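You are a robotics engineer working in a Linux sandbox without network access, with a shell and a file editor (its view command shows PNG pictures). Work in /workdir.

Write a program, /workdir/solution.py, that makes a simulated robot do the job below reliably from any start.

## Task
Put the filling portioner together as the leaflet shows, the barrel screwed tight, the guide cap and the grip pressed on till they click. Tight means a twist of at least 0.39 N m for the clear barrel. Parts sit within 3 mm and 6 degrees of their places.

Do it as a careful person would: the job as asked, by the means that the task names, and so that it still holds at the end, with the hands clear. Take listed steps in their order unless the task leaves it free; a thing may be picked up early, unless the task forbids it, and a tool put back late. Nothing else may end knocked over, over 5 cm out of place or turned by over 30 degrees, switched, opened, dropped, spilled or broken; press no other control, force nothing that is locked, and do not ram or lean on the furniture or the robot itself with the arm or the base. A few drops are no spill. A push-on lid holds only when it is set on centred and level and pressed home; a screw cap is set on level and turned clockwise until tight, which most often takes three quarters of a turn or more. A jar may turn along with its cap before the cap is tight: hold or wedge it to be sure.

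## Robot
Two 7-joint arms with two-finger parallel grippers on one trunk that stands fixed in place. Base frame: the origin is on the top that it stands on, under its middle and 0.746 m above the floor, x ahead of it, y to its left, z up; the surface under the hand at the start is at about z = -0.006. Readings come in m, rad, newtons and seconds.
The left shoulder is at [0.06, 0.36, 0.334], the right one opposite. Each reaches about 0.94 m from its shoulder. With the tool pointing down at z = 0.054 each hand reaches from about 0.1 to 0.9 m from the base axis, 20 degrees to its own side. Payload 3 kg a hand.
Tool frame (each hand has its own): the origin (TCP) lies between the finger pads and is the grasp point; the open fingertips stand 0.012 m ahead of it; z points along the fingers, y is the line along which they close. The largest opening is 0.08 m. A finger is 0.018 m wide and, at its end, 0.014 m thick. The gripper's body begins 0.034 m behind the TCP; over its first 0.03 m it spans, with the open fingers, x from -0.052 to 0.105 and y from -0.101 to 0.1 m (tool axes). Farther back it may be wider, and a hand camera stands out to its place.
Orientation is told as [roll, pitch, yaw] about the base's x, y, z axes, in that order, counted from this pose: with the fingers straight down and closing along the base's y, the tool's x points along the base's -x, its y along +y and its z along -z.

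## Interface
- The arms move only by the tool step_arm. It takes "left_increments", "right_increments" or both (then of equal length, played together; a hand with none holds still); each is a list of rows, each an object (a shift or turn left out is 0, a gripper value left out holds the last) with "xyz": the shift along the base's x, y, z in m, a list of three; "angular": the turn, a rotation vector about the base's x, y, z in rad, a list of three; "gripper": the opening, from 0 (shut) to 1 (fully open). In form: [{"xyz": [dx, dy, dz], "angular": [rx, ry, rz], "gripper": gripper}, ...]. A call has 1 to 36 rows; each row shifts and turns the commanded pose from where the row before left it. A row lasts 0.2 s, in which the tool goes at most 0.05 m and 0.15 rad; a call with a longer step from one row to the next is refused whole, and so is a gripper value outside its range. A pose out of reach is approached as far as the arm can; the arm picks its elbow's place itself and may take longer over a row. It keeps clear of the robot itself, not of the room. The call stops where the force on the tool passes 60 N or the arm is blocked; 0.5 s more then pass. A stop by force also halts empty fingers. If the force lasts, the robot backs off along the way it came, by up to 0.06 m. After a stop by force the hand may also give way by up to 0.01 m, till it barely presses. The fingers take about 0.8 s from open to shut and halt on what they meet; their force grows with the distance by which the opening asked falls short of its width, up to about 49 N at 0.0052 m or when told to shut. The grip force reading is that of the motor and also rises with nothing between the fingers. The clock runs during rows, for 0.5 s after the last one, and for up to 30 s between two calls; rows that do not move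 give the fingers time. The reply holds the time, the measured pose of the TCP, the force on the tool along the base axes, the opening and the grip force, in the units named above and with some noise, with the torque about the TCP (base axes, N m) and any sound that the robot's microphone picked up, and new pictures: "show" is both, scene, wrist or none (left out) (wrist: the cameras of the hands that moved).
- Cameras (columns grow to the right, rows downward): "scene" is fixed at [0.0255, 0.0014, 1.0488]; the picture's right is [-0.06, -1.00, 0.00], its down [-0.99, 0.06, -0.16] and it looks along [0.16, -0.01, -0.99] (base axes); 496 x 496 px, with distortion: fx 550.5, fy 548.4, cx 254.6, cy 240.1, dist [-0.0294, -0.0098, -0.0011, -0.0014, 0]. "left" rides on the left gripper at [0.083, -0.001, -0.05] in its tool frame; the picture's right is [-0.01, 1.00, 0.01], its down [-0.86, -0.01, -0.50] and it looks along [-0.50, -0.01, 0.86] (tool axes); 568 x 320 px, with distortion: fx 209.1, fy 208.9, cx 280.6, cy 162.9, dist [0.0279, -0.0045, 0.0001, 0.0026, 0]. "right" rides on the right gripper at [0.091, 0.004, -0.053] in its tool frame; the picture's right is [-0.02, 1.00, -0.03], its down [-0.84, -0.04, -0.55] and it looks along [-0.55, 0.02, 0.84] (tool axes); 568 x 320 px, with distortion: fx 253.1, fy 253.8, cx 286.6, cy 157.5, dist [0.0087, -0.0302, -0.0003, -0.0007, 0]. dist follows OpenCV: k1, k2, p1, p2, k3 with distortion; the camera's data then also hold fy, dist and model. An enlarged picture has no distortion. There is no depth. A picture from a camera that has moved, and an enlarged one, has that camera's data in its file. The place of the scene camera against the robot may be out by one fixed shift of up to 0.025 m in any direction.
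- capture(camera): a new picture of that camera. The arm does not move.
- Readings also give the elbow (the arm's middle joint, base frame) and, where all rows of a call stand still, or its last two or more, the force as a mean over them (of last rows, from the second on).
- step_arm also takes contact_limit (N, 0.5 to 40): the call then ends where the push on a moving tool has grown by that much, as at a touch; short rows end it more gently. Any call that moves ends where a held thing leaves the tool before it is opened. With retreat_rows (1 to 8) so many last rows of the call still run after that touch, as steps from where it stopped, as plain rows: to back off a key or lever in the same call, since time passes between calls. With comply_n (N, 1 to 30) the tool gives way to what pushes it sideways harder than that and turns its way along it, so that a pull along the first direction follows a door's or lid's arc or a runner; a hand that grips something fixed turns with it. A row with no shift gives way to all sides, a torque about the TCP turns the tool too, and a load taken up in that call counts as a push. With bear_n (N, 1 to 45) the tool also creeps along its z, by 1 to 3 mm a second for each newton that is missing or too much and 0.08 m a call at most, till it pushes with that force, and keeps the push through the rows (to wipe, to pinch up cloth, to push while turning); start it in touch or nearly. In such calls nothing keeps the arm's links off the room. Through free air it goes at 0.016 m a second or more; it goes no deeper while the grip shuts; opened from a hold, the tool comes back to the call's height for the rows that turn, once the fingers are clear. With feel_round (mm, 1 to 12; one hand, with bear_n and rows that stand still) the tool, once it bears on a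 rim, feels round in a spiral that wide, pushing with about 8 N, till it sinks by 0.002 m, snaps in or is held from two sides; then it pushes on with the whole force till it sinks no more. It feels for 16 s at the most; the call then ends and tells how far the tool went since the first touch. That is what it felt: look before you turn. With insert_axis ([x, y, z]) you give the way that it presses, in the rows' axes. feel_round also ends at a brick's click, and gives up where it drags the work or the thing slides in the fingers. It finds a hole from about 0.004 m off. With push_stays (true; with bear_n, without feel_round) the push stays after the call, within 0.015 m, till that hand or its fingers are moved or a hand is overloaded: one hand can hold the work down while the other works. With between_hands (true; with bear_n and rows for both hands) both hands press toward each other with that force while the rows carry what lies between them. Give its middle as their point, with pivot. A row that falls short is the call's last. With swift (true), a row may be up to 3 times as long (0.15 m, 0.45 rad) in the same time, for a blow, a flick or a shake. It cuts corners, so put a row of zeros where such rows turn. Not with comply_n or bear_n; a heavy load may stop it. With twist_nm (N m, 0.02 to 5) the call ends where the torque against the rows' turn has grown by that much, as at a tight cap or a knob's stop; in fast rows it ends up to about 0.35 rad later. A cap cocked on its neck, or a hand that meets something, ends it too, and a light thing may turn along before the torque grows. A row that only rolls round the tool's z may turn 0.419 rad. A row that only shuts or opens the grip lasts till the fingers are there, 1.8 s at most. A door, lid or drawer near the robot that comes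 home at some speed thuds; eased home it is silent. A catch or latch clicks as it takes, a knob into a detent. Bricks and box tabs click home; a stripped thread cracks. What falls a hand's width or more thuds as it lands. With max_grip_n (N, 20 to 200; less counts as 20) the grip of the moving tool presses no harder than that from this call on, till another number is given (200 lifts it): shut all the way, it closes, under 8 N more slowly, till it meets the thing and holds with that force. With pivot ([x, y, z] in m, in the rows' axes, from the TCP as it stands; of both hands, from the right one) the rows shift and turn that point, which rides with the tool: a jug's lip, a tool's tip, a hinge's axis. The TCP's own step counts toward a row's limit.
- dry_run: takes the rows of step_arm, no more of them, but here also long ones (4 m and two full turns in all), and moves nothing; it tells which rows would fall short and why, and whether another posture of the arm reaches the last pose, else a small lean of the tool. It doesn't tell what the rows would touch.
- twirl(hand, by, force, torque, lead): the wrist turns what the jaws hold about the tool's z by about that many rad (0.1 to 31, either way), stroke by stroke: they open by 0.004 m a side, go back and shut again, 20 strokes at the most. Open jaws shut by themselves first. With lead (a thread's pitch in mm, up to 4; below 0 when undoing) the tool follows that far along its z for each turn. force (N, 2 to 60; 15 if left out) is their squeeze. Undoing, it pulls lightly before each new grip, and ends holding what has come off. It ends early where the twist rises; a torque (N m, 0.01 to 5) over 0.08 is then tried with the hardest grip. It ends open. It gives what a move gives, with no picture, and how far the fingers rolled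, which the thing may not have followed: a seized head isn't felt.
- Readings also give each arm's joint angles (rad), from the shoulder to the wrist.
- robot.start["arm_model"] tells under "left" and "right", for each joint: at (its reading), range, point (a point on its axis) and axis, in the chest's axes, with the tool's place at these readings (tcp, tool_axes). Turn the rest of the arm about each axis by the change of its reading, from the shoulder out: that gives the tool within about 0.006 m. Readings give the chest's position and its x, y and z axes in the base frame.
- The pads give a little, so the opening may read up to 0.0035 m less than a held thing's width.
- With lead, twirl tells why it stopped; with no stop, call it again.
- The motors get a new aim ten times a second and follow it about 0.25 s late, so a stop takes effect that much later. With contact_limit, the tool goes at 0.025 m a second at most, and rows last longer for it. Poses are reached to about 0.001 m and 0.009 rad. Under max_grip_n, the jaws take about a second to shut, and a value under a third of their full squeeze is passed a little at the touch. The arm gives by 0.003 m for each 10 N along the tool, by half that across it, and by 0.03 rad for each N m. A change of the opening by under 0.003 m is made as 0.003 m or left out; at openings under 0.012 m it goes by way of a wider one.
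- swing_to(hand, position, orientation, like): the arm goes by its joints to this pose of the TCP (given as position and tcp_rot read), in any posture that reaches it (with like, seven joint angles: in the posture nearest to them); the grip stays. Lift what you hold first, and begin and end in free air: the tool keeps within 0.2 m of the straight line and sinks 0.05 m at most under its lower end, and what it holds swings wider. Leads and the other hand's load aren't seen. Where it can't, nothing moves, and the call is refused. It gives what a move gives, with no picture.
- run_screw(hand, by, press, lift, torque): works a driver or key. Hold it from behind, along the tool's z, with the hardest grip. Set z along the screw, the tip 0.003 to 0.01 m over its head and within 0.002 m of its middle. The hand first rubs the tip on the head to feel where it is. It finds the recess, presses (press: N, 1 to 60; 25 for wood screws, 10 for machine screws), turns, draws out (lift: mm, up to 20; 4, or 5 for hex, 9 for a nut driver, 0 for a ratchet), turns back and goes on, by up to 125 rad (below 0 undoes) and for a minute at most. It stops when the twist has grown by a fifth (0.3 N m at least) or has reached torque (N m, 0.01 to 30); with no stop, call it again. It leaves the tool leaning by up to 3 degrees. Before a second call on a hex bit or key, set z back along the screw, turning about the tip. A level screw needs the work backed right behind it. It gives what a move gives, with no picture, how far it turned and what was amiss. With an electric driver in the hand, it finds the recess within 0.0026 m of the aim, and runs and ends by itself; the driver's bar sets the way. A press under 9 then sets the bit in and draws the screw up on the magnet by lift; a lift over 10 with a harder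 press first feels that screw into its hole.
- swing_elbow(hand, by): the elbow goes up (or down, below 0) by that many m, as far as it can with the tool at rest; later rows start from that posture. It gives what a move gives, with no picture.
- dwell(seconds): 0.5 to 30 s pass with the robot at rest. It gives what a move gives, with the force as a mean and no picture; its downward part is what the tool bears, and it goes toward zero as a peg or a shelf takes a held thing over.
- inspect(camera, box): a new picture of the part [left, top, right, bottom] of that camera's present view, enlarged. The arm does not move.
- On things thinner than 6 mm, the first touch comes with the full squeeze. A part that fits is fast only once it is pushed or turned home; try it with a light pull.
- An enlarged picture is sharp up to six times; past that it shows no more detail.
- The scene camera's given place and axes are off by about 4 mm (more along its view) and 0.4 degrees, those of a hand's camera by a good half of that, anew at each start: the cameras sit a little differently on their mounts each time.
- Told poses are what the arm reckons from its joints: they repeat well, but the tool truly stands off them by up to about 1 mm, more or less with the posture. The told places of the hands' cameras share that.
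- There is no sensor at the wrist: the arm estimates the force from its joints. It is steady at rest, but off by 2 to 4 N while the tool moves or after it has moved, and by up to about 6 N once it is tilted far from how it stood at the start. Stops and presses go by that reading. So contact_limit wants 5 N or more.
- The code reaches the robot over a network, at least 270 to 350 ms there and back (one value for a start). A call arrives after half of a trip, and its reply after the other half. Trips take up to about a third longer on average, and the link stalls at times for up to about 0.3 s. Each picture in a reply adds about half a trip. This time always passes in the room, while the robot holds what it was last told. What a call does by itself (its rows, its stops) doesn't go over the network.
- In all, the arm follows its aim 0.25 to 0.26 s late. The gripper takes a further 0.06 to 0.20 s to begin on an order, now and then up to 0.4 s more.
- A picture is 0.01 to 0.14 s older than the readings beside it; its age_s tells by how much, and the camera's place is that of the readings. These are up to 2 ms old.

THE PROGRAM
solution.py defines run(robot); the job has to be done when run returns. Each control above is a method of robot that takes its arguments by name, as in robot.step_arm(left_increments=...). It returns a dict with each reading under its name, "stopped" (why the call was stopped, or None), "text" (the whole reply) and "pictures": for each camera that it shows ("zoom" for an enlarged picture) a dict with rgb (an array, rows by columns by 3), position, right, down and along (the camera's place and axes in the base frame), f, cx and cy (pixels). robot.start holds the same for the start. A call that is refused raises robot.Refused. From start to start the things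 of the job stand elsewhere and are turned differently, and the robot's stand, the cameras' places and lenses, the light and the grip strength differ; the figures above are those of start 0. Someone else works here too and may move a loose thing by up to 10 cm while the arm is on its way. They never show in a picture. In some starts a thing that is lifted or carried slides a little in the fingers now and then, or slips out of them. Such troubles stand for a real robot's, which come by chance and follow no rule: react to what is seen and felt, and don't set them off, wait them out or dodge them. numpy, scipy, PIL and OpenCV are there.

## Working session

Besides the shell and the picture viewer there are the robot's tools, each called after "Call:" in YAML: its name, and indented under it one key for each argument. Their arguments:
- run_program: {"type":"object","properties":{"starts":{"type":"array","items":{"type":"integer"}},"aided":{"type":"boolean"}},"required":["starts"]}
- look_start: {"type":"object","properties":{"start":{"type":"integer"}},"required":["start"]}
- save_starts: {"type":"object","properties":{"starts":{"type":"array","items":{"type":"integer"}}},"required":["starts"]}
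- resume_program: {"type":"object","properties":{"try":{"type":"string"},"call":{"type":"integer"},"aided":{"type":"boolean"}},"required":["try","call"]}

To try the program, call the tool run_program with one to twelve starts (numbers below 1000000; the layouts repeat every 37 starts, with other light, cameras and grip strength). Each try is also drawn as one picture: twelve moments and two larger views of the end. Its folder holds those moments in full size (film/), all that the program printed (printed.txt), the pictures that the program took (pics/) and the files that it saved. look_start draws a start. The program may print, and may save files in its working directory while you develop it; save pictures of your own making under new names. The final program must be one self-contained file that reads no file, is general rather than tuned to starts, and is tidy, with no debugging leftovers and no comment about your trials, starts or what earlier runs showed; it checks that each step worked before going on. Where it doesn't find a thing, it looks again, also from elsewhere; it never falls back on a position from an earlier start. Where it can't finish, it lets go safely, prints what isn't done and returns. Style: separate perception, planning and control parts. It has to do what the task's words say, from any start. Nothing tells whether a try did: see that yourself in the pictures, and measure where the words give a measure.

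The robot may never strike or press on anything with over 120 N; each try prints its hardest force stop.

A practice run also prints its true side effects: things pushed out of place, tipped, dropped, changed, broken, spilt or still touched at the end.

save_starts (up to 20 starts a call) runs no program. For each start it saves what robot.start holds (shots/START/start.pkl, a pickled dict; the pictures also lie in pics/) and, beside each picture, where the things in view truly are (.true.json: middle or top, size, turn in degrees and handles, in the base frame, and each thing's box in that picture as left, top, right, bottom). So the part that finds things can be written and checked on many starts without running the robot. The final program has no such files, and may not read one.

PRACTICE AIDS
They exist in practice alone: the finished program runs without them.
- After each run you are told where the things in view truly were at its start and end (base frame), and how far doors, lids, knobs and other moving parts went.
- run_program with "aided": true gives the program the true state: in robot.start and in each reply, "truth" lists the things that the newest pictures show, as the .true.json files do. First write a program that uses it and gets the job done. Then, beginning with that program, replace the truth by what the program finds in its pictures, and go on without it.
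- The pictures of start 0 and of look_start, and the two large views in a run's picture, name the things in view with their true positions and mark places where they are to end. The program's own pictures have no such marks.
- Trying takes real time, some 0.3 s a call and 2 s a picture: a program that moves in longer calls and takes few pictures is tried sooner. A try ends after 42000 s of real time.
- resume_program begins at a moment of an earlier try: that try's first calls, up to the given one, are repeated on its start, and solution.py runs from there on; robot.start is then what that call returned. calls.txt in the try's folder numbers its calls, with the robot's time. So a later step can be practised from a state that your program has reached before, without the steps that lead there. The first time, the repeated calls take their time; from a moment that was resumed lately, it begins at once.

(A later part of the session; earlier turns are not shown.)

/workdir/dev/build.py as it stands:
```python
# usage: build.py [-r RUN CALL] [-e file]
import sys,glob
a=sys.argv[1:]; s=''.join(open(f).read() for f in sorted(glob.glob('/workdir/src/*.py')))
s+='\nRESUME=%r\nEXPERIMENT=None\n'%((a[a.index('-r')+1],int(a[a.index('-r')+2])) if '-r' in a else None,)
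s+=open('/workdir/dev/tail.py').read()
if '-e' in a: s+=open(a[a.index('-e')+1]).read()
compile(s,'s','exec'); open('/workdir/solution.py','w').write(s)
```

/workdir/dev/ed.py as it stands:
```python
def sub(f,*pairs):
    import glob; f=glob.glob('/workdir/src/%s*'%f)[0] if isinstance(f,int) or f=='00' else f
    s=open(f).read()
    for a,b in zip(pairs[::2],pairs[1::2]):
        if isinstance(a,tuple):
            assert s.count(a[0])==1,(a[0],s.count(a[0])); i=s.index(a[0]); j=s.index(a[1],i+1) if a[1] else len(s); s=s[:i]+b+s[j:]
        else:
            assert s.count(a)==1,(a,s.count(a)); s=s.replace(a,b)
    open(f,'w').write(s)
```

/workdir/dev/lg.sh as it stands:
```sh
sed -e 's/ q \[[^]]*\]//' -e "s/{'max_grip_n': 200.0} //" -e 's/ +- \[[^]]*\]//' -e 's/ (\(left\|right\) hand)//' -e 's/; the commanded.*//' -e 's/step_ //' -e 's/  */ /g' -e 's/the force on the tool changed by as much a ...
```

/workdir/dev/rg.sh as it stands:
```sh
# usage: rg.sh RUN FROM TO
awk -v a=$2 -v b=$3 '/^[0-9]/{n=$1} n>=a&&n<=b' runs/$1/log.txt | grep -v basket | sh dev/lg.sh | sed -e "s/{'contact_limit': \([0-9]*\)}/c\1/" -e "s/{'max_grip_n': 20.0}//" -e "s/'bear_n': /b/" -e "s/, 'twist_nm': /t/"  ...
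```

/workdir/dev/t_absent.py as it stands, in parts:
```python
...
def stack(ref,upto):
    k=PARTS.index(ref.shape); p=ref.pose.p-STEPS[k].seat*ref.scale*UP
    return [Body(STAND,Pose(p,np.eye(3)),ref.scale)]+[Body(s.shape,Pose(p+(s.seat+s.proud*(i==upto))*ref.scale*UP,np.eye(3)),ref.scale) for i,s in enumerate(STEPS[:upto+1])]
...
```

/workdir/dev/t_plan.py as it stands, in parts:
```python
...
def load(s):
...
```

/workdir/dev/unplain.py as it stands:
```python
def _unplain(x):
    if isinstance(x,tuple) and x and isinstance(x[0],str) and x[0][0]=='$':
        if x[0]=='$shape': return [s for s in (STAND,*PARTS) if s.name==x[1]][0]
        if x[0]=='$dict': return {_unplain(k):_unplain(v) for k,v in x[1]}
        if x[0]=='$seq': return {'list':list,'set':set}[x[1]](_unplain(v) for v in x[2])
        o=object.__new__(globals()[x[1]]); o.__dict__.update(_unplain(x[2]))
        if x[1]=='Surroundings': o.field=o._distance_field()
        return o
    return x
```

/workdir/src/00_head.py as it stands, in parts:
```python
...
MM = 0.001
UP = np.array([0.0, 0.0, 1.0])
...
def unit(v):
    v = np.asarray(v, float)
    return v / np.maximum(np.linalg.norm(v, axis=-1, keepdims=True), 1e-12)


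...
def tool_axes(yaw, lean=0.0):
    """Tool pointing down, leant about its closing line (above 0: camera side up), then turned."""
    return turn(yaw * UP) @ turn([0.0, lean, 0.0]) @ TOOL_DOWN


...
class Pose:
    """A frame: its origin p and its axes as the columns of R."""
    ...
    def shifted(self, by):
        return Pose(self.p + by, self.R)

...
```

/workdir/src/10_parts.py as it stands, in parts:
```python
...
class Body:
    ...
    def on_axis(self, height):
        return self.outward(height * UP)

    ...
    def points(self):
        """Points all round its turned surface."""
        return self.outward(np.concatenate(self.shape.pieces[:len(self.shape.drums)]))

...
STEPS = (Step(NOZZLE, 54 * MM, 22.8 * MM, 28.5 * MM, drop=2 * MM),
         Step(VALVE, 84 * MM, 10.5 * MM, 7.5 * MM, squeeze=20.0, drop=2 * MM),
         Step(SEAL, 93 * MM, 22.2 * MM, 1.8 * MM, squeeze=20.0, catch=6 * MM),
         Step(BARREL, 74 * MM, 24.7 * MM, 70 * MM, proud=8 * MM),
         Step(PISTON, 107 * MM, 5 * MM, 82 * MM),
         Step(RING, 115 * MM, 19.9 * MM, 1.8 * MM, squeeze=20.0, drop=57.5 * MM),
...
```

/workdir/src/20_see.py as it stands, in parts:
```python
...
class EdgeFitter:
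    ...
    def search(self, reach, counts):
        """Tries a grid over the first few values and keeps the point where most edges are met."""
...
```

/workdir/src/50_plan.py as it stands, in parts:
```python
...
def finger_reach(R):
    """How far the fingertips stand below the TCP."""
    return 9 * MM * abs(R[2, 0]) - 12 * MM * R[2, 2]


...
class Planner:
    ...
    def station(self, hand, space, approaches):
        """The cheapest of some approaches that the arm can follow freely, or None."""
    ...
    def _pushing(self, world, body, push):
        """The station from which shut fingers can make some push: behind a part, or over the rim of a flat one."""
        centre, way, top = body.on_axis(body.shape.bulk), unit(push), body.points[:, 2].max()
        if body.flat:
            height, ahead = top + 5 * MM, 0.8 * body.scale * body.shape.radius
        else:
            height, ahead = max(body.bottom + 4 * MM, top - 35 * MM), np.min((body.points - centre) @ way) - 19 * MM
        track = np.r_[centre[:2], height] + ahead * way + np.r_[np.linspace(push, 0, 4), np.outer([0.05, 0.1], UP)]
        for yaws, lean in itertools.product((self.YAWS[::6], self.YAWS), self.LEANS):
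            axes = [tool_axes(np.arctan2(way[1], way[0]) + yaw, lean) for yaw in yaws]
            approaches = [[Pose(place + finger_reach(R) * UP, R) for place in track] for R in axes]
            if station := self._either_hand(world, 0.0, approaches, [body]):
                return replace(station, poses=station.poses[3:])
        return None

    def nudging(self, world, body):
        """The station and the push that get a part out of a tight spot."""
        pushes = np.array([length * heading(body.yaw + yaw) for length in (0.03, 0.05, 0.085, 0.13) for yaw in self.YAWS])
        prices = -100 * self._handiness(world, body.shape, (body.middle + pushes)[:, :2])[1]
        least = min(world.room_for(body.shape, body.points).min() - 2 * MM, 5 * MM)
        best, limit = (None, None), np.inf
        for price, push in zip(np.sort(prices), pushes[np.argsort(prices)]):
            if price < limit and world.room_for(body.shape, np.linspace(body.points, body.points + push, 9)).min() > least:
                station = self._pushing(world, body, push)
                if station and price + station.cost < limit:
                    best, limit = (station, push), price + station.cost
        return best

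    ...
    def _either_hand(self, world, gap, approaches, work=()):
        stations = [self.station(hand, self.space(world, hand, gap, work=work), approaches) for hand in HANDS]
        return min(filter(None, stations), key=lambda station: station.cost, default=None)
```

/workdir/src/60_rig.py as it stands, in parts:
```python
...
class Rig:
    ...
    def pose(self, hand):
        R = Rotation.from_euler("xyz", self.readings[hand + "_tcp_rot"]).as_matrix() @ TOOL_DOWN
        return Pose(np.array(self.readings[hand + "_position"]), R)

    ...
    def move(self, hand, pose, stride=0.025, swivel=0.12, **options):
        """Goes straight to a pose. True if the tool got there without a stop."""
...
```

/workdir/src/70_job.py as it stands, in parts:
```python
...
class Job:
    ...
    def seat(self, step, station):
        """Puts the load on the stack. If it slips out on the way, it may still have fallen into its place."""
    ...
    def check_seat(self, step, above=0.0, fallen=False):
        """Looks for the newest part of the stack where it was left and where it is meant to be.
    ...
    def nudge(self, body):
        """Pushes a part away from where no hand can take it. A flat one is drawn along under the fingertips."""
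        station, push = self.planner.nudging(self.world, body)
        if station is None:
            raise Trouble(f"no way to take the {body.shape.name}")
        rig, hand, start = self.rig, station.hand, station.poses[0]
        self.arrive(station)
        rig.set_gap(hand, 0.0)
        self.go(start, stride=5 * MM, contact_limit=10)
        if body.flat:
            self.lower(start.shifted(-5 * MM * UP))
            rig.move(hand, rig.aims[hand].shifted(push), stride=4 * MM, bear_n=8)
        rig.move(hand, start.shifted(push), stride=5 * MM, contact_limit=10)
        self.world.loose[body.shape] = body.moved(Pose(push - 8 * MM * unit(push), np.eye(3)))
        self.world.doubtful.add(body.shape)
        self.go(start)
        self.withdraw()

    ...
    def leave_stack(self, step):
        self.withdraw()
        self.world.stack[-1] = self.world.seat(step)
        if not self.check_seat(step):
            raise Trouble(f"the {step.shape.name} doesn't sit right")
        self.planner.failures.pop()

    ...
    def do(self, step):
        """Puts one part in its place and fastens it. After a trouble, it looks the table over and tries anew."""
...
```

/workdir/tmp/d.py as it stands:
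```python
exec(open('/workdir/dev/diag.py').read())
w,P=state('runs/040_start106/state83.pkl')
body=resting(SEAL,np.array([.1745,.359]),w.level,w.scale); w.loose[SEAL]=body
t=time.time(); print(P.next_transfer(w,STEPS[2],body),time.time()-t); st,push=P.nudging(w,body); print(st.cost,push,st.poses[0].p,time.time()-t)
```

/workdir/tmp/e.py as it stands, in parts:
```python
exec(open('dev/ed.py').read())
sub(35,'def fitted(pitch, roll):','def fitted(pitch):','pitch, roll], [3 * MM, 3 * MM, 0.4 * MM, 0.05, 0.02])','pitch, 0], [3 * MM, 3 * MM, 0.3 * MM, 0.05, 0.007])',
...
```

```bash
cd /workdir; sh dev/rg.sh 040_start74 214 251 130 | grep -v TWIST; echo; sh dev/rg.sh 040_start29 208 221 130 | grep -v TWIST
```

```text
214 r 464.9 [349.3 -54.3 139.9] [-0.01 -0.01 1.41] F [-1.6,-0.2,40.7] T 0.46 gap 46.2 33.7 
215 r 466.4 [349.2 -54.3 137.7] [-0.01 -0.01 1.38] F [0.9,-0.6,41.3] T 0.63 gap 46.2 33.9 
216 r 467.9 [349.2 -54.4 135.4] [-0. -0.01 1.34] F [0.2,-1.7,40.8] T 0.71 gap 46.4 35.0 
217 r 469.4 [349.2 -54.1 133.4] [-0. -0.01 1.3 ] F [-0.7,-2.0,42.4] T 0.67 gap 46.6 34.9 
218 r 470.8 [349.1 -53.8 130.7] [-0.01 -0.01 1.25] F [-1.0,0.6,41.4] T 0.56 gap 46.8 35.2 
219 r 472.3 [349.3 -54.3 128.3] [-0.01 -0.01 1.21] F [0.5,3.6,40.6] T 0.41 gap 46.8 34.9 
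220 r 473.8 [349.5 -53.8 125.8] [-0. -0.01 1.17] F [0.0,0.8,40.1] T 0.45 gap 46.8 34.8 
221 r 475.1 [349.2 -55. 124.7] [ 0. -0.01 1.15] F [-1.9,-0.8,3.1] T -0.37 gap 46.8 34.5 stopped in row 3: the force on the tool pa
222 r 476.6 [349.2 -54.9 124.7] [ 0. -0.01 1.15] F [-2.0,-2.0,6.8] T -0.34 gap 46.8 35.1 
223 r 478.0 [349.2 -54.8 124.7] [-0. -0.02 1.15] F [-2.7,-3.7,11.3] T 0.15 gap 46.8 35.0 
224 r 479.5 [349.3 -54.7 124.8] [-0. -0.02 1.15] F [-3.9,-5.0,23.8] T 0.21 gap 46.8 35.2 
225 r 480.9 [349.3 -54.6 124.8] [-0. -0.02 1.15] F [-6.6,-4.5,30.9] T 0.36 gap 46.8 35.1 
226 r 482.3 [349.3 -54.6 124.8] [-0. -0.02 1.15] F [-4.5,-3.7,35.0] T 0.29 gap 46.8 35.0 
227 r 483.8 [349.3 -54.6 124.8] [-0. -0.02 1.15] F [-2.1,-4.5,36.0] T -0.19 gap 46.8 35.1 
228 r 485.3 [349.3 -54.6 124.8] [-0. -0.02 1.15] F [-5.7,-5.6,46.9] T 0.19 gap 46.8 34.7 
229 r 486.7 [349.4 -54.5 124.8] [-0. -0.02 1.12] F [-1.0,0.5,39.3] T 0.29 gap 46.6 35.5 
230 r 488.2 [349.5 -54.1 124.7] [-0. -0.02 1.11] F [-2.6,-3.9,47.4] T 0.47 gap 46.6 35.1 
231 r 489.7 [349.6 -54. 124.7] [-0. -0.02 1.08] F [3.2,0.8,45.7] T -0.28 gap 46.4 35.0 
232 r 491.8 [349.8 -54.1 124.6] [ 0. -0.01 1.03] F [-1.5,0.1,1.8] T 0.21 gap 46.2 34.1 stopped in row 3: the force on the tool pas
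233 r 493.3 [349.8 -54. 124.6] [-0. -0.02 1.03] F [-0.4,0.6,4.2] T 0.14 gap 46.2 34.1 
234 r 494.8 [349.8 -54. 124.6] [-0. -0.02 1.04] F [-6.2,-6.7,21.4] T 0.28 gap 46.2 33.7 
235 r 496.2 [349.8 -54. 124.6] [-0. -0.02 1.04] F [-2.0,-5.5,17.0] T -0.07 gap 46.2 33.7 
236 r 497.7 [349.8 -54. 124.7] [-0. -0.02 1.04] F [-2.1,-2.7,21.7] T -0.4 gap 46.0 33.6 
237 r 499.1 [349.7 -54.1 124.7] [-0. -0.02 1.04] F [-1.2,-1.8,27.3] T -0.09 gap 46.0 32.9 
238 r 500.6 [349.7 -54. 124.7] [-0. -0.02 1.04] F [-3.4,-4.9,34.4] T 0.22 gap 46.0 32.9 
239 r 502.1 [349.8 -53.9 124.7] [-0. -0.02 1.04] F [-1.7,-2.4,42.9] T -0.32 gap 46.0 33.3 
240 r 503.5 [350. -53.8 124.7] [-0. -0.02 1.01] F [-1.6,-3.9,43.7] T -0.15 gap 46.0 33.2 
241 r 505.0 [350.3 -53.7 124.7] [-0. -0.02 0.97] F [-2.3,-2.7,49.9] T 0.03 gap 46.0 33.7 
242 r 506.6 [350.5 -53.6 124.7] [-0. -0.02 0.93] F [-2.6,-1.7,49.1] T -0.17 gap 46.2 33.4 
243 r 508.1 [350.6 -53.7 124.6] [-0. -0.02 0.9 ] F [1.8,0.8,50.0] T 0.84 gap 46.2 33.8 
244 r 509.6 [350.8 -53.6 124.5] [-0. -0.02 0.86] F [-1.6,-1.3,49.7] T 0.35 gap 46.2 33.3 
245 r 511.0 [350.7 -54.1 124.7] [-0. -0.02 0.83] F [1.1,1.5,48.9] T 0.53 gap 46.2 34.0 
246 r 512.5 [350.8 -54.2 124.7] [ 0. -0.02 0.79] F [0.5,-4.0,52.4] T 1.21 gap 46.2 34.4 
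247 r 514.5 [350.9 -55.1 124.5] [ 0. -0.02 0.77] F [7.1,7.0,14.5] T 0.14 gap 46.2 33.9 
248 r 516.2 [350.9 -55.1 124.5] [-0. -0.02 0.76] F [-1.6,0.6,1.7] T -0.05 gap 62.2 0.1 
249 r 518.2 [346.5 -58.5 251.4] [-0. -0.01 0.76] F [0.9,1.1,-2.1] T -0.32 gap 62.2 0.1 
250 r 519.3 [350.6 -55. 256.2] [-0. -0.03 0.76] F [2.5,-0.9,-0.9] T -0.27 gap 62.2 0.1 
 # measure seat clear barrel [-2.15 -2.91 -1.66 -0. ] tilt 0 sup 0.87 scale 0.9446 bottom 64.6 ERR [-0.25 -1.01 0.97] 0
 # MARK 251 ['clear barrel'] level -5.1 scale 0.9426 cpu 52
 # TRUTH clear barrel [[0.349,-0.057,0.111],170.0,0,[0.064,0.159]]
 # TRUTH portioner stand [[0.351,-0.048,0.034],-13.0,0,[-0.006,0.074]]
 # PLAN piston tilt 0 right lean 0.00 -> 0.00 seated cost 1.4

208 r 462.8 [190.1 92.3 164. ] [-0. 0. 2.22] F [-1.5,-0.1,4.1] T -0.22 gap 52.0 43.6 
209 r 464.2 [190.1 92.3 164. ] [-0. 0. 2.22] F [-2.3,-2.8,11.6] T -0.26 gap 52.0 43.8 
210 r 465.6 [190.1 92.3 164. ] [-0. 0. 2.22] F [-0.2,-5.7,16.9] T -0.16 gap 52.0 43.6 
211 r 467.1 [190.1 92.3 163.9] [-0. 0. 2.22] F [-2.7,-3.9,21.0] T -0.2 gap 52.0 44.7 
212 r 468.6 [190. 92.3 163.9] [-0. 0. 2.22] F [-0.4,-3.6,27.3] T -0.19 gap 52.0 43.9 
213 r 470.0 [190. 92.3 163.9] [-0. 0. 2.22] F [-0.9,-5.6,32.5] T -0.19 gap 52.0 43.5 
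214 r 471.5 [190.1 92.3 163.9] [-0. 0. 2.22] F [-3.7,-5.0,39.6] T -0.29 gap 52.0 44.1 
215 r 473.0 [190. 92.3 163.9] [-0. 0. 2.22] F [-0.8,-3.7,43.3] T -0.21 gap 52.0 44.5 
216 r 474.3 [190. 92.6 161.3] [-0.01 -0.01 2.21] F [-0.8,1.1,-0.1] T -0.01 gap 52.0 43.3 stopped in row 3: the force on the tool p
217 r 475.7 [190. 92.6 161.3] [-0.01 -0.01 2.21] F [-1.4,-0.5,4.4] T -0.02 gap 52.0 44.1 
218 r 477.2 [190. 92.7 161.2] [-0.01 -0.01 2.21] F [-2.4,-3.3,11.8] T -0.04 gap 52.0 44.0 
219 r 478.6 [190. 92.7 161.2] [-0.01 -0.01 2.21] F [-0.6,-6.1,17.3] T -0.04 gap 52.0 42.8 
220 r 480.1 [190. 92.7 161.2] [-0.01 -0.01 2.21] F [-3.2,-4.0,21.2] T -0.06 gap 52.0 43.5 
221 r 481.6 [190. 92.7 161.2] [-0.01 -0.01 2.21] F [-0.8,-3.9,27.7] T -0.04 gap 52.0 43.6 
```

```bash
cd /workdir && python3 dev/build.py
```

```text
(no output)
```

Call:
run_program:
  starts: [106,77,78,79,84,85]
  aided: true

```text
start 106: the program ran to its end; ended at 1340 s after 618 calls; force stops 1, the hardest at 65 N; side effects: none; picture: runs/043_start106/film.png
truly, at the start (base frame, m): portioner stand middle [0.183, 0.007, 0.034], turned -96.0 degrees; steel nozzle middle [0.317, 0.032, 0.011], turned 173.0 degrees; red valve middle [0.413, 0.137, 0.0], turned 121.0 degrees; white seal ring middle [0.174, 0.359, -0.004], turned -81.0 degrees; piston middle [0.156, -0.207, 0.045], turned 167.0 degrees; blue piston ring middle [0.072, -0.24, -0.005], turned -73.0 degrees; brass portion sleeve middle [0.367, 0.067, 0.0], turned -67.0 degrees; clear barrel middle [0.148, 0.195, 0.019], turned 125.0 degrees; black guide cap middle [0.309, -0.266, -0.001], turned -110.0 degrees; red piston grip middle [0.224, -0.267, 0.007], turned -159.0 degrees; portioner leaflet middle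 [0.59, 0.005, 0.119], turned -91.0 degrees; drying block middle [0.29, 0.2, 0.008], turned -103.0 degrees; small bamboo basket middle [0.435, -0.618, 0.015], turned -94.0 degrees; small bamboo basket middle [0.203, -0.544, 0.015], turned -43.0 degrees
truly, at the end (base frame, m): portioner stand middle [0.183, 0.007, 0.034], turned -96.0 degrees; steel nozzle middle [0.173, 0.007, 0.066], turned -127.0 degrees; red valve middle [0.173, 0.007, 0.086], turned 30.0 degrees; white seal ring middle [0.172, 0.006, 0.09], turned -2.0 degrees; blue piston ring middle [0.173, 0.008, 0.112], turned -57.0 degrees; brass portion sleeve middle [0.173, 0.007, 0.185], turned 53.0 degrees; clear barrel middle [0.173, 0.008, 0.117], turned -52.0 degrees; black guide cap middle [0.173, 0.008, 0.168], turned -155.0 degrees; red piston grip middle [0.173, 0.008, 0.213], turned 89.0 degrees; drying block middle [0.29, 0.2, 0.008], turned -103.0 degrees
T 91 the right hand was held up
T 166 the white seal ring isn't seen on the portioner

start 77: the program ran to its end; ended at 756 s after 414 calls; force stops 0; side effects: none; picture: runs/043_start77/film.png
truly, at the start (base frame, m): portioner stand middle [0.137, -0.034, 0.036], turned -171.0 degrees; steel nozzle middle [0.462, -0.235, 0.012], turned -155.0 degrees; red valve middle [0.425, -0.082, 0.001], turned 120.0 degrees; white seal ring middle [0.373, -0.032, -0.004], turned -110.0 degrees; piston middle [0.285, -0.017, 0.048], turned 174.0 degrees; blue piston ring middle [0.232, -0.256, -0.004], turned 61.0 degrees; brass portion sleeve middle [0.328, 0.184, 0.001], turned -164.0 degrees; clear barrel middle [0.344, 0.288, 0.021], turned -94.0 degrees; black guide cap middle [0.319, -0.109, 0.0],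 turned 134.0 degrees; red piston grip middle [0.143, 0.165, 0.008], turned -38.0 degrees; portioner leaflet middle [0.561, 0.048, 0.133], turned -89.0 degrees; small bamboo basket middle [0.287, -0.51, 0.016], turned 20.0 degrees; small bamboo basket middle [0.508, -0.585, 0.016], turned -16.0 degrees
truly, at the end (base frame, m): portioner stand middle [0.139, -0.036, 0.036], turned -176.0 degrees; brass portion sleeve middle [0.138, -0.025, 0.196], turned 61.0 degrees; clear barrel middle [0.138, -0.025, 0.124], turned 130.0 degrees; black guide cap middle [0.138, -0.025, 0.177], turned 119.0 degrees; red piston grip middle [0.138, -0.024, 0.224], turned -30.0 degrees
T 323 the black guide cap doesn't sit right

start 78: the program ran to its end; ended at 682 s after 371 calls; force stops 1, the hardest at 73 N; side effects: none; picture: runs/043_start78/film.png
truly, at the start (base frame, m): portioner stand middle [0.345, -0.077, 0.041], turned 96.0 degrees; steel nozzle middle [0.292, -0.264, 0.019], turned -122.0 degrees; red valve middle [0.335, 0.155, 0.009], turned -154.0 degrees; white seal ring middle [0.393, 0.482, 0.004], turned 159.0 degrees; piston middle [0.446, -0.188, 0.052], turned -80.0 degrees; blue piston ring middle [0.083, 0.076, 0.004], turned -112.0 degrees; brass portion sleeve middle [0.465, -0.282, 0.009], turned -76.0 degrees; clear barrel middle [0.282, 0.423, 0.027], turned -14.0 degrees; black guide cap middle [0.233, 0.158, 0.008], turned -78.0 degrees; red piston grip middle [0.37, 0.326, 0.016], turned -90.0 degrees; portioner leaflet middle [0.592, 0.105, 0.138], turned -84.0 degrees; small bamboo basket middle [0.322, -0.448, 0.024], turned -37.0 degrees; small bamboo basket middle [0.489, -0.606, 0.024], turned -44.0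 degrees; drying block middle [0.283, 0.265, 0.017], turned -45.0 degrees
truly, at the end (base frame, m): portioner stand middle [0.343, -0.079, 0.041], turned 95.0 degrees; red valve middle [0.353, -0.078, 0.091], turned 10.0 degrees; white seal ring middle [0.353, -0.078, 0.096], turned 112.0 degrees; blue piston ring middle [0.354, -0.078, 0.117], turned -157.0 degrees; brass portion sleeve middle [0.354, -0.078, 0.188], turned -16.0 degrees; clear barrel middle [0.353, -0.078, 0.122], turned -69.0 degrees; black guide cap middle [0.353, -0.078, 0.171], turned -98.0 degrees; red piston grip middle [0.354, -0.078, 0.214], turned 124.0 degrees; portioner leaflet middle [0.592, 0.105, 0.138], turned -84.0 degrees

start 79: the program ran to its end; ended at 784 s after 405 calls; force stops 0; side effects: none; picture: runs/043_start79/film.png
truly, at the start (base frame, m): portioner stand middle [0.211, 0.011, 0.04], turned 89.0 degrees; steel nozzle middle [0.334, 0.394, 0.017], turned -30.0 degrees; red valve middle [0.195, -0.257, 0.006], turned -79.0 degrees; white seal ring middle [0.413, -0.094, 0.001], turned 55.0 degrees; piston middle [0.281, -0.177, 0.051], turned 61.0 degrees; blue piston ring middle [0.118, -0.143, 0.001], turned 3.0 degrees; brass portion sleeve middle [0.174, 0.194, 0.006], turned 134.0 degrees; clear barrel middle [0.436, 0.206, 0.025], turned 2.0 degrees; black guide cap middle [0.205, -0.169, 0.005], turned 100.0 degrees; red piston grip middle [0.388, -0.196, 0.013], turned -63.0 degrees; portioner leaflet middle [0.607, 0.029, 0.123], turned -91.0 degrees; small bamboo basket middle [0.22, -0.489, 0.023], turned -30.0 degrees; small bamboo basket middle [0.499, -0.621, 0.023], turned -63.0 degrees; drying block middle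 [0.281, 0.263, 0.029], turned -104.0 degrees
truly, at the end (base frame, m): portioner stand middle [0.211, 0.008, 0.04], turned 89.0 degrees; steel nozzle middle [0.222, 0.008, 0.072], turned -122.0 degrees; blue piston ring middle [0.221, 0.007, 0.118], turned -50.0 degrees; brass portion sleeve middle [0.222, 0.008, 0.191], turned 179.0 degrees; clear barrel middle [0.221, 0.008, 0.123], turned -21.0 degrees; black guide cap middle [0.221, 0.008, 0.174], turned 121.0 degrees; red piston grip middle [0.222, 0.008, 0.219], turned -86.0 degrees; drying block middle [0.281, 0.263, 0.029], turned -104.0 degrees

start 84: the program ran to its end; ended at 785 s after 400 calls; force stops 0; side effects: none; picture: runs/043_start84/film.png
truly, at the start (base frame, m): portioner stand middle [0.331, 0.037, 0.037], turned -158.0 degrees; steel nozzle middle [0.365, 0.216, 0.015], turned 2.0 degrees; red valve middle [0.461, 0.201, 0.004], turned 28.0 degrees; white seal ring middle [0.126, 0.213, 0.0], turned -107.0 degrees; piston middle [0.161, -0.165, 0.048], turned 80.0 degrees; blue piston ring middle [0.123, -0.074, 0.0], turned 145.0 degrees; brass portion sleeve middle [0.143, 0.116, 0.004], turned 5.0 degrees; clear barrel middle [0.399, 0.418, 0.023], turned -110.0 degrees; black guide cap middle [0.568, -0.082, 0.003], turned -69.0 degrees; red piston grip middle [0.325, -0.134, 0.011], turned 170.0 degrees; portioner leaflet middle [0.612, 0.189, 0.122], turned -84.0 degrees; drying block middle [0.259, 0.401, 0.012], turned -94.0 degrees
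truly, at the end (base frame, m): portioner stand middle [0.329, 0.039, 0.037], turned -159.0 degrees; steel nozzle middle [0.325, 0.048, 0.068], turned -95.0 degrees; red valve middle [0.326, 0.048, 0.087], turned -19.0 degrees; white seal ring middle [0.325, 0.048, 0.092], turned 176.0 degrees; blue piston ring middle [0.325, 0.048, 0.113], turned -45.0 degrees; brass portion sleeve middle [0.325, 0.048, 0.184], turned 21.0 degrees; clear barrel middle [0.325, 0.048, 0.117], turned -2.0 degrees; black guide cap middle [0.325, 0.048, 0.167], turned -90.0 degrees; red piston grip middle [0.325, 0.048, 0.21], turned -179.0 degrees; portioner leaflet middle [0.612, 0.189, 0.122], turned -84.0 degrees
T 51 the steel nozzle isn't seen where it should be

start 85: the program ran to its end; ended at 693 s after 371 calls; force stops 0; side effects: none; picture: runs/043_start85/film.png
truly, at the start (base frame, m): portioner stand middle [0.179, -0.179, 0.036], turned 99.0 degrees; steel nozzle middle [0.3, 0.1, 0.015], turned -51.0 degrees; red valve middle [0.472, 0.174, 0.005], turned -82.0 degrees; white seal ring middle [0.448, 0.258, 0.001], turned -114.0 degrees; piston middle [0.267, 0.025, 0.047], turned -121.0 degrees; blue piston ring middle [0.389, -0.015, 0.001], turned 21.0 degrees; brass portion sleeve middle [0.366, -0.109, 0.005], turned -60.0 degrees; clear barrel middle [0.267, 0.364, 0.023], turned 167.0 degrees; black guide cap middle [0.404, -0.186, 0.004], turned 68.0 degrees; red piston grip middle [0.334, -0.226, 0.011], turned -7.0 degrees; portioner leaflet middle [0.628, -0.005, 0.126], turned -94.0 degrees; small bamboo basket middle [0.282, -0.521, 0.021], turned -22.0 degrees; drying block middle [0.294, 0.207, 0.012], turned -94.0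 degrees; small bamboo basket middle [0.443, -0.733, 0.021], turned -72.0 degrees
truly, at the end (base frame, m): portioner stand middle [0.179, -0.179, 0.036], turned 99.0 degrees; steel nozzle middle [0.189, -0.177, 0.066], turned -81.0 degrees; red valve middle [0.188, -0.177, 0.084], turned -158.0 degrees; white seal ring middle [0.188, -0.177, 0.088], turned -175.0 degrees; piston middle [0.188, -0.177, 0.147], turned 146.0 degrees; blue piston ring middle [0.188, -0.177, 0.108], turned -23.0 degrees; brass portion sleeve middle [0.189, -0.177, 0.176], turned -106.0 degrees; clear barrel middle [0.188, -0.177, 0.113], turned -171.0 degrees; black guide cap middle [0.188, -0.177, 0.16], turned 83.0 degrees; red piston grip middle [0.188, -0.177, 0.201], turned 79.0 degrees
```

```bash
cd /workdir; cat > dev/t_end.py <<'E'
exec(open('/workdir/dev/lib.py').read()); exec(open('/workdir/dev/unplain.py').read())
import re
for r in sorted(glob.glob('/workdir/runs/%s*'%sys.argv[1])):
    f=max(glob.glob(r+'/m*.pkl'),key=lambda f:int(re.search(r'/m(\d+)_',f)[1])); T=_unplain(pickle.load(open(f,'rb')))[3]
    st=T['portioner stand']; sc=json.load(open('/workdir/data/scales.json'))[str(int(r.split('start')[1])%37)]; sc=sc if np.isscalar(sc) else sc[0]
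    z0=st['centre'][2]-.042*sc; c=np.array(T['clear barrel']['centre']); o=[]
    for s in STEPS:
        t=T[s.shape.name]; o.append('%s %+.1f/%d'%(s.shape.name.split()[-1][:3],1000*(t['centre'][2]-z0-sc*(s.seat+s.shape.height/2)),t['tilt']))
    L=open(r+'/log.txt').read()
    print(r[14:],*o,'snaps',L.count('snap'),'thud',L.count('thud'),'T',*re.findall(r'TWIST \d+ (\S+)',L)[-4:],*re.findall('END (.*)',L))
E
python3 dev/t_end.py 043; sh dev/rg.sh 043_start106 86 94 200; grep -e PLAN -e TROUBLE -e SURVEY -e "ident0" -e "MOVED" runs/043_start106/log.txt | sed -n 5,22p | cut -c1-170;  sh dev/rg.sh 043_start77 316 323 170
```

```text
043_start106 noz -0.1/0 val +0.0/0 rin -0.8/0 bar -0.6/0 pis -0.8/0 rin -1.0/0 cap -0.6/0 sle -0.9/0 gri -0.4/0 snaps 2 thud 0 T 0.36 0.51 1.05 1.08 cpu 163
043_start77 noz +0.3/0 val -0.5/0 rin +0.4/0 bar +0.3/0 pis -0.7/0 rin +0.2/0 cap -0.1/0 sle +0.7/0 gri -0.1/0 snaps 2 thud 0 T 0.22 0.51 0.84 1.93 cpu 66
043_start78 noz -0.1/0 val -0.3/0 rin +0.0/0 bar +0.1/0 pis -0.9/0 rin -0.4/0 cap -0.2/0 sle +0.0/0 gri -0.6/0 snaps 2 thud 0 T 0.18 0.95 0.25 1.14 cpu 56
043_start79 noz -0.2/0 val -0.1/0 rin -0.9/0 bar -0.7/0 pis -1.0/0 rin -1.1/0 cap -0.8/0 sle -1.2/0 gri -0.7/0 snaps 2 thud 0 T 0.64 0.71 0.87 1.24 cpu 75
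043_start84 noz -0.0/0 val -0.3/0 rin +0.1/0 bar -0.8/0 pis -0.8/0 rin -0.4/0 cap -0.1/0 sle +0.2/0 gri -0.4/0 snaps 2 thud 0 T 0.68 0.92 1.18 cpu 82
043_start85 noz +0.3/0 val -0.0/0 rin -0.5/0 bar -0.2/0 pis -0.6/0 rin -1.0/0 cap -0.3/0 sle -0.3/0 gri -0.7/0 snaps 2 thud 0 T 0.56 0.74 0.86 0.95 cpu 74
86 r 170.3 [235.2 356.2 95.7] [ 0. -0.59 -3.14] F [1.1,0.8,0.3] T 0.19 gap 62.0 0.0 
 # measure loose white seal ring [-2.33 3. -0.48 -1.25] tilt 0 sup 0.71 scale 1.0231 bottom -9.2 ERR [ 0.03 0.15 -0.35] 0
88 r 172.4 [192.9 359.3 37. ] [ 0. -0.59 -3.14] F [0.5,1.2,0.3] T -0.16 gap 62.0 0.0 
 # measure loose white seal ring [-0.22 0.04 -0.17 0.61] tilt 0 sup 0.65 scale 1.0237 bottom -9.4 ERR [-0.19 0.2 -0.52] 0
90 r 175.4 c10 [180.2 359.5 17.3] [ 0. -0.59 -3.14] F [1.3,0.1,0.5] T 0.03 gap 62.0 0.1 right hand out of reach,approached as far as the arm can: row 6 (row 6: the arm would meet the robot's body; sho
91 r 176.5 c10 [180.3 359.4 17.2] [ 0. -0.59 -3.14] F [1.3,0.2,0.5] T 0.03 gap 62.0 0.0 right hand out of reach,approached as far as the arm can: row 1 (row 1: the arm would meet the robot's body; sho
 # TROUBLE 91 the right hand was held up ['fetch','carry_out','pick','go']
92 dwell r 178.4 {'seconds': 1.0} [180.2 359.4 17.2] [ 0. -0.59 -3.14] F [1.3,0.1,0.6] T 0.03 gap 62.0 0.1 
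93 r 179.5 [180.2 359.4 17.2] [ 0. -0.59 -3.14] F [1.3,0.2,0.6] T 0.03 gap 62.0 0.0 
94 r 181.2 [232.8 359.2 96.8] [ 0. -0.59 -3.14] F [0.3,0.6,-1.8] T 0.12 gap 62.0 0.1 
  # PLAN white seal ring tilt 0 right lean -0.59 -> -0.59 seated cost 9.0
  # TROUBLE 91 the right hand was held up ['fetch', 'carry_out', 'pick', 'go']
  # SURVEY 15 stand 0.86 t0 e-1; nozzle 0.57 t0 e2; valve 0.50 t0 e2; cap 0.88 t0 e2; grip 0.79 t0 e2; ring 0.71 t0 e4; sleeve 0.76 t0 e3; piston 0.76 t0 e4; barrel 0.81 
  # measure ident0 white seal ring [0. 0. 0. 0.] tilt 0 sup 0.86 scale 1.0177 bottom -8.4 ERR [ 0.4  -0.35  0.39] 0
  # measure ident0 white seal ring [0. 0. 0. 0.] tilt 90 sup 0.01 scale 1.0177 bottom -7.3 ERR [120.68  25.94  19.25] 0
  # TROUBLE 166 the white seal ring isn't seen on the portioner ['g', 'fetch', 'seek_on_stack', 'check_seat']
  # SURVEY 15 stand 0.86 t0 e-1; nozzle 0.56 t0 e2; valve 0.51 t0 e2; cap 0.88 t0 e2; grip 0.79 t0 e2; ring 0.72 t0 e4; sleeve 0.77 t0 e3; piston 0.77 t0 e4; barrel 0.81 
  # measure ident0 white seal ring [0. 0. 0. 0.] tilt 0 sup 0.83 scale 1.0216 bottom -9.5 ERR [ 0.31 -0.88 -0.65] 0
  # MOVED white seal ring [0.173, 0.359, -0.004] [0.29, 0.39, -0.004] 0
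  # measure ident0 white seal ring [0. 0. 0. 0.] tilt 0 sup 1.00 scale 1.0243 bottom -9.8 ERR [ 0.05 -0.08 -0.96] 0
  # PLAN white seal ring tilt 0 right lean -0.20 -> -0.20 seated cost 1.3
  # PLAN clear barrel tilt 94 right lean -0.40 -> -0.40 to tilt 94 cost 9.1
  # MOVED clear barrel [0.359, -0.057, 0.019] [0.359, -0.052, 0.019] 94
  # measure ident0 clear barrel [0. 0. 0. 0.] tilt 94 sup 0.88 scale 1.0186 bottom -8.9 ERR [0.55 0.62 0.83] 94
  # PLAN clear barrel tilt 94 left lean 0.40 -> -1.24 to tilt 0 cost 4.0
  # measure ident0 clear barrel [0. 0. 0. 0.] tilt 0 sup 0.94 scale 1.0182 bottom -8.8 ERR [-0.24 -0.94  0.09] 0
  # PLAN clear barrel tilt 0 right lean 0.00 -> 0.00 seated cost 0.6
  # PLAN piston tilt 0 left lean -0.20 -> -0.20 seated cost 1.2
316 r 594.0 [137.1 -24.1 235.4] [-0. 0. 2.35] F [-1.6,0.0,0.5] T 0.0 gap 18.3 0.0 
317 r 598.0 c8 [137.2 -23.6 199.7] [-0. 0. 2.35] F [-1.0,0.4,2.0] T 0.02 gap 18.3 0.7 stopped in row 16: touch
318 r 599.3 c8 [137.2 -23.4 199.7] [-0. 0. 2.35] F [-0.4,0.4,2.5] T 0.03 gap 18.3 0.1 stopped in row 3: touch
 # LOWER 4.5
319 r 600.7 [137.4 -23.6 199.6] [ 0. -0. 2.33] F [-1.1,0.3,6.7] T -0.03 gap 18.3 0.2 
320 r 602.1 [137.3 -23.9 198.7] [ 0. -0. 2.31] F [-2.7,-4.4,12.4] T -0.04 gap 18.3 0.0 heard: snap 
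321 r 604.0 [137. -24.8 304.5] [-0. -0. 2.31] F [-0.5,0.3,0.9] T -0.04 gap 18.3 0.0 
322 r 605.0 [137.2 -24. 306.5] [-0. -0. 2.31] F [-1.3,0.2,0.4] T -0.17 gap 18.3 0.0 
 # measure seat black guide cap [ 0.03 -0.11 5.71 0. ] tilt 0 sup 0.93 scale 1.0677 bottom 170.1 ERR [-1.01 0.87 1.92] 0
 # TROUBLE 323 the black guide cap doesn't sit right ['_p','do','press_home','leave_stack']
```

```bash
cd /workdir && python3 - <<'E'
import re,glob,json,numpy as np
S=json.load(open('data/scales.json'))
for r in sorted(glob.glob('runs/04[03]*')+glob.glob('runs/034*')):
    L=open(r+'/log.txt').read(); s=S[str(int(r.split('start')[1])%37)]
    ws=[float(x) for x in re.findall(r'MARK.*scale (\S+)',L)]; ss=[float(x) for x in re.findall(r'measure stack.*scale (\S+)',L)]
    dz=[(n[:6],round(float(v.split()[2]),1)) for n,v in re.findall(r'measure seat \w+ (guide cap|portion sleeve|piston grip) \[([^\]]*)\]',L)]
    print(r[5:],'%.3f'%s,'world %+.1f%%'%((ws[-1]/s-1)*100),'stack',np.round((np.array(ss)[::6]/s-1)*100,1),[d for n,d in dz])
E
awk '/^[0-9]/{n=$1} n>=138&&n<=156' runs/043_start106/log.txt | sh dev/lg.sh | grep -v swing | cut -c1-200
```

```text
034_start25 1.052 world -0.3% stack [-1.1 -1.3 -0.3 -0.3 -0.2] [0.8, 0.1, 0.5, -0.8, 0.1]
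034_start28 0.933 world -0.2% stack [-0.5 -0.4] []
034_start29 1.060 world -0.5% stack [-1.5] []
034_start30 1.046 world -0.7% stack [-1.6 -0.9 -0.9 -0.9 -0.7] [1.3, 2.0, 1.0, -0.7, 0.6]
034_start33 0.988 world +0.4% stack [-0.3 -0.1  0.3 -0.   0.1] [0.5, 2.1, -0.3, -1.8, 1.1]
034_start76 1.061 world -0.2% stack [-1.2 -0.9 -0.4 -0.2 -0.4] [-3.6, 1.6, 1.0, -0.2, 0.6]
034_start80 0.963 world -0.2% stack [-1.1 -0.6 -0.5 -0.1  0.4] [0.9, 0.2, -1.3, -1.2, -0.8]
034_start81 1.072 world -0.2% stack [-1.2 -0.7 -0.5 -0.5 -0.3] [1.0, 1.0, 0.1, -0.4, 1.5]
034_start83 0.937 world -0.3% stack [-0.8 -0.4 -0.3 -0.4 -0.4 -0.6 -0.2 -0.4] [-0.6, 2.9, 0.3, 5.1, 3.5, 1.1, 1.9]
034_start87 1.012 world -0.3% stack [-0.5 -0.3 -0.5 -0.5 -0.3] [1.2, 1.1, -0.1, -1.5, 2.5]
034_start91 1.032 world -0.1% stack [-1.5 -0.6 -0.2 -0.3 -0.2] [0.8, 0.9, -0.8, -0.3, 0.9]
034_start93 0.971 world +0.5% stack [-0.1  0.1  0.2  0.1 -0.3] [1.4, 1.8, 0.3, -1.0, 1.6]
040_start106 1.019 world +0.5% stack [ 0.1 -0.3 -0.1  0.3] [0.8, 2.1, 1.2, -0.1, 0.7]
040_start28 0.933 world +0.6% stack [0.5 0.5 0.3 0.3 0.6] [1.4, 1.1, -0.8, -0.4, 0.5]
040_start29 1.060 world -0.6% stack [-0.5 -0.1 -0.3 -0.8 -0.7] [0.1, 1.2, 0.8, 0.5, 1.6]
040_start74 0.948 world -0.2% stack [-1.1 -0.3 -0.5 -0.3 -0.8] [-0.2, 1.8, 0.8, -0.3, 1.5]
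040_start75 0.963 world -0.9% stack [-1.8 -1.  -0.8 -0.9 -0.2] [0.5, 1.4, 0.8, 0.3, -0.5]
040_start98 0.966 world +0.1% stack [-0.5 -0.  -0.1 -0.1  0.2] [0.8, 0.5, 0.0, -0.3, 0.6]
043_start106 1.019 world +0.5% stack [ 0.4 -0.   0.1 -0.1  0.1] [0.4, 1.8, 0.6, 0.0, 1.1]
043_start77 1.069 world -0.3% stack [-1.5 -0.6 -0.5 -0.7  0.2] [-0.7, 5.7, 0.8, -0.2, -0.1]
043_start78 0.986 world -0.2% stack [-1.  -0.8 -0.5 -0.2  0. ] [1.5, 0.7, -0.4, -1.0, -0.2]
043_start79 1.021 world -0.0% stack [ 0.  -0.5 -0.2 -0.4  0.1] [1.9, 0.8, -0.4, -0.7, 0.1]
043_start84 0.985 world -0.3% stack [-0.9 -0.2 -0.4 -0.3 -1. ] [1.3, 0.6, 0.5, 0.1, 1.1]
043_start85 0.941 world -0.4% stack [-1.  -0.4 -0.3 -0.3 -0.3] [-0.5, 1.8, 0.7, 0.1, -0.2]
138 r 270.5 [251.7 357.5 180.5] [0. 0.4 0.01] F [0.3, 0.5, -0.4] T 0.09 gap 80.0 0.1 
 # measure ident0 white seal ring [0. 0. 0. 0.] tilt 0 sup 0.86 scale 1.0177 bottom -8.4 ERR [ 0.4 -0.35 0.39] 0
 # measure ident1 white seal ring [0. 0. 0. 0.] tilt 0 sup 0.86 scale 1.0177 bottom -8.4 ERR [ 0.4 -0.35 0.39] 0
143 l 290.3 [192.3 363.1 120.4] [0. 0.9 0.27] F [1.0, 2.4, 2.2] T 0.16 gap 0.0 44.0 
144 l 295.4 {'contact_limit': 10} [192. 363.2 20.2] [0.01 0.9 0.27] F [0.3, 1.3, 3.6] T 0.26 gap 0.0 44.1 
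145 l 297.1 {'contact_limit': 8} [192. 363.6 15.1] [0. 0.9 0.27] F [-1.6, 0.3, 4.2] T 0.23 gap 0.0 43.8 stopped in row 4: touch
 # LOWER -0.6
146 l 301.1 {'bear_n': 8} [208.6 367.1 5.3] [0. 0.92 0.26] F [2.7, 0.8, 6.7] T 0.14 gap 0.2 1.1 stopped in row 16: the force on the tool passed its limit at 65 N (the readings are from after the stop)
147 l 306.6 {'contact_limit': 10} [315.8 396.5 20.7] [-0.01 0.91 0.26] F [-0.6, 0.1, 2.6] T 0.15 gap 0.0 0.0 
148 l 308.7 [189.9 362.8 21.1] [-0.01 0.9 0.26] F [0.9, 1.2, 1.6] T 0.16 gap 0.0 0.1 
149 l 309.8 [191.7 363.3 20.1] [0.01 0.9 0.27] F [0.5, 1.5, 3.3] T 0.22 gap 0.0 0.0 
150 l 312.4 [191.4 364.3 120.1] [0.01 0.9 0.27] F [0.5, 1.3, 0.8] T 0.05 gap 0.0 0.1 
154 r 321.6 [328.1 369.7 130.4] [-0. -0.3 2.62] F [1.8, 1.3, 0.0] T 0.11 gap 80.0 0.1 
```

```bash
cd /workdir && python3 - <<'E'
exec(open('dev/ed.py').read())
sub(70,'''            rig.move(hand, rig.aims[hand].shifted(push), stride=4 * MM, bear_n=8)
''','''            pressed = rig.pose(hand).shifted(-3 * MM * UP)
            rig.move(hand, pressed, stride=MM)
            rig.move(hand, pressed.shifted(push), stride=4 * MM, contact_limit=25)
''',
'''        self.world.stack[-1] = self.world.seat(step)
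        if not self.check_seat(step):
            raise''','''        self.world.stack[-1] = self.world.seat(step)
        if not self.check_seat(step) and not step.clicks:
            self.world.stack[-1] = self.world.seat(step, 2 * MM)
            raise''')
E
ls runs/043_start106/state1*; cat > dev/x_one.py <<'E'

def EXPERIMENT(job):
    job.do(STEPS[job.task//2])
E
python3 dev/build.py -r 043_start106 130 -e dev/x_one.py
```

```text
runs/043_start106/state129.pkl
```

```bash
cd /workdir && python3 dev/build.py -r 043_start106 129 -e dev/x_one.py
```

```text
(no output)
```

Call:
resume_program:
  try: "043_start106"
  call: 129
  aided: true

```text
start 106: the program ran to its end; ended at 585 s after 127 calls; force stops 0; side effects: none; picture: runs/044_start106/film.png
truly, at the start (base frame, m): portioner stand middle [0.183, 0.007, 0.034], turned -96.0 degrees; steel nozzle middle [0.317, 0.032, 0.011], turned 173.0 degrees; red valve middle [0.413, 0.137, 0.0], turned 121.0 degrees; white seal ring middle [0.174, 0.359, -0.004], turned -81.0 degrees; piston middle [0.156, -0.207, 0.045], turned 167.0 degrees; blue piston ring middle [0.072, -0.24, -0.005], turned -73.0 degrees; brass portion sleeve middle [0.367, 0.067, 0.0], turned -67.0 degrees; clear barrel middle [0.148, 0.195, 0.019], turned 125.0 degrees; black guide cap middle [0.309, -0.266, -0.001], turned -110.0 degrees; red piston grip middle [0.224, -0.267, 0.007], turned -159.0 degrees; portioner leaflet middle [0.59, 0.005, 0.119], turned -91.0 degrees; drying block middle [0.29, 0.2, 0.008], turned -103.0 degrees; small bamboo basket middle [0.435, -0.618, 0.015], turned -94.0 degrees; small bamboo basket middle [0.203, -0.544, 0.015], turned -43.0 degrees
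truly, at the end (base frame, m): portioner stand middle [0.183, 0.007, 0.034], turned -96.0 degrees; steel nozzle middle [0.173, 0.007, 0.066], turned -127.0 degrees; red valve middle [0.173, 0.007, 0.086], turned 30.0 degrees; white seal ring middle [0.173, 0.006, 0.09], turned -166.0 degrees; piston middle [0.156, -0.207, 0.045], turned 167.0 degrees; blue piston ring middle [0.072, -0.24, -0.005], turned -73.0 degrees; brass portion sleeve middle [0.367, 0.067, 0.0], turned -67.0 degrees; clear barrel middle [0.148, 0.195, 0.019], turned 125.0 degrees; black guide cap middle [0.309, -0.266, -0.001], turned -110.0 degrees; red piston grip middle [0.224, -0.267, 0.007], turned -159.0 degrees; drying block middle [0.29, 0.2, 0.008], turned -103.0 degrees; portioner leaflet middle [0.59, 0.005, 0.119], turned -91.0 degrees
T 164 the white seal ring isn't seen on the portioner
```

```bash
cd /workdir && sh dev/rg.sh 044_start106 143 152 200 | grep -v swing
```

```text
143 l 286.5 [192.2 362.9 120.4] [0.01 0.9 0.27] F [0.2,0.6,2.4] T 0.09 gap 0.0 43.7 
144 l 291.6 c10 [191.9 363.1 19.1] [0.01 0.9 0.27] F [1.0,-0.1,3.1] T 0.02 gap 0.0 43.7 
145 l 293.5 c8 [191.8 362.9 15.2] [0.01 0.9 0.27] F [0.6,2.0,3.6] T 0.29 gap 0.0 43.7 stopped in row 5: touch
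 # LOWER -0.3
146 l 295.2 [192.1 363.1 15. ] [0.01 0.9 0.27] F [-0.3,1.8,16.0] T 0.26 gap 0.0 43.6 
147 l 302.7 c25 [317.6 396.2 11.6] [0.01 0.9 0.27] F [0.2,0.8,1.9] T 0.22 gap 0.0 43.5 
148 l 304.1 c10 [316.9 396.4 20.3] [-0. 0.9 0.26] F [-0.6,-0.3,0.9] T -0.02 gap 0.0 44.3 
149 l 306.2 [191.6 363.2 20. ] [-0. 0.9 0.26] F [1.3,0.3,1.7] T 0.05 gap 0.0 43.4 
150 l 308.1 [191.7 362.3 120.2] [-0. 0.9 0.26] F [-0.7,0.4,2.3] T 0.09 gap 0.0 43.7 
```

```bash
cd /workdir && grep -n -e "MOVED white" -B4 -A2 runs/044_start106/log.txt | sh dev/lg.sh | cut -c1-170; grep -n -e "MOVED white" -B3 -A2 runs/043_start106/log.txt | sh dev/lg.sh | cut -c1-170
```

```text
87-220 l 505.8 {'contact_limit': 10} [189. 371.4 19. ] [-0. 0.9 -0.26] F [0.4, 0.7, 4.6] T 0.23 gap 0.0 45.8 
88-221 l 507.7 {'contact_limit': 8} [188.9 371.3 15. ] [-0. 0.9 -0.26] F [1.6, 1.0, 3.4] T 0.24 gap 0.0 45.7 stopped in row 5: touch
89- # LOWER 0.4
90-222 l 509.2 [189.5 371.6 14.7] [-0. 0.91 -0.26] F [1.5, 0.6, 16.3] T 0.12 gap 0.0 45.6 
91: # MOVED white seal ring [0.176, 0.36, -0.004] [0.265, 0.445, -0.004] 0
92-223 l 516.7 {'contact_limit': 25} [281.6 463.6 14.1] [-0.01 0.9 -0.27] F [0.8, -1.9, 10.7] T 0.16 gap 0.0 45.5 
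93-224 l 518.0 {'contact_limit': 10} [282. 464.4 19.2] [-0. 0.9 -0.26] F [-0.3, 0.6, 1.9] T 0.2 gap 0.0 46.0 
203-221 l 505.5 {'contact_limit': 10} [189.9 363.7 18.6] [0.01 0.9 0.27] F [-0.1, 1.2, 4.7] T 0.29 gap 0.0 43.7 
204-222 l 507.3 {'contact_limit': 8} [190.1 363.2 15.1] [0.01 0.9 0.27] F [1.0, 0.6, 4.3] T 0.17 gap 0.0 43.4 stopped in row 5: touch
205- # LOWER 0.4
206: # MOVED white seal ring [0.173, 0.359, -0.004] [0.29, 0.39, -0.004] 0
207-223 l 514.8 {'bear_n': 8} [307.5 394.2 14.6] [-0. 0.91 0.26] F [-5.0, -0.2, 29.0] T 0.23 gap 0.0 43.2 
208-224 l 516.3 {'contact_limit': 10} [307.1 393.6 22.2] [0. 0.9 0.26] F [0.6, 0.5, 2.5] T 0.16 gap 0.0 43.4 
```

```bash
cd /workdir && python3 - <<'E'
exec(open('dev/ed.py').read())
sub(50,('''        """The station from which shut fingers''','''    def nudging'''),'''        """The station from which shut fingers can make some push: behind a part, or on top of a flat one."""
        centre, way, top = body.on_axis(body.shape.bulk), unit(push), body.points[:, 2].max()
        if body.flat:
            height, leads = top + 5 * MM, body.scale * body.shape.radius * np.array([0.5, 0.65, 0.8])
        else:
            height, leads = max(body.bottom + 4 * MM, top - 35 * MM), [np.min((body.points - centre) @ way) - 19 * MM]
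        track = np.r_[centre[:2], height] + np.r_[np.linspace(push, 0, 4), np.outer([0.05, 0.1], UP)]
        for lead, yaws, lean in itertools.product(leads, (self.YAWS[::6], self.YAWS), self.LEANS):
            axes = [tool_axes(np.arctan2(way[1], way[0]) + yaw, lean) for yaw in yaws]
            approaches = [[Pose(place + lead * way + finger_reach(R) * UP, R) for place in track] for R in axes]
            if station := self._either_hand(world, 0.0, approaches, [body]):
                return replace(station, poses=station.poses[3:])
        return None

''')
E
python3 tmp/d.py;  python3 dev/build.py -r 043_start106 129 -e dev/x_one.py
```

```text
None 1.1467208862304688
4.441076198688542 [0.085 0.    0.   ] [0.186 0.359 0.021] 17.078392267227173
```

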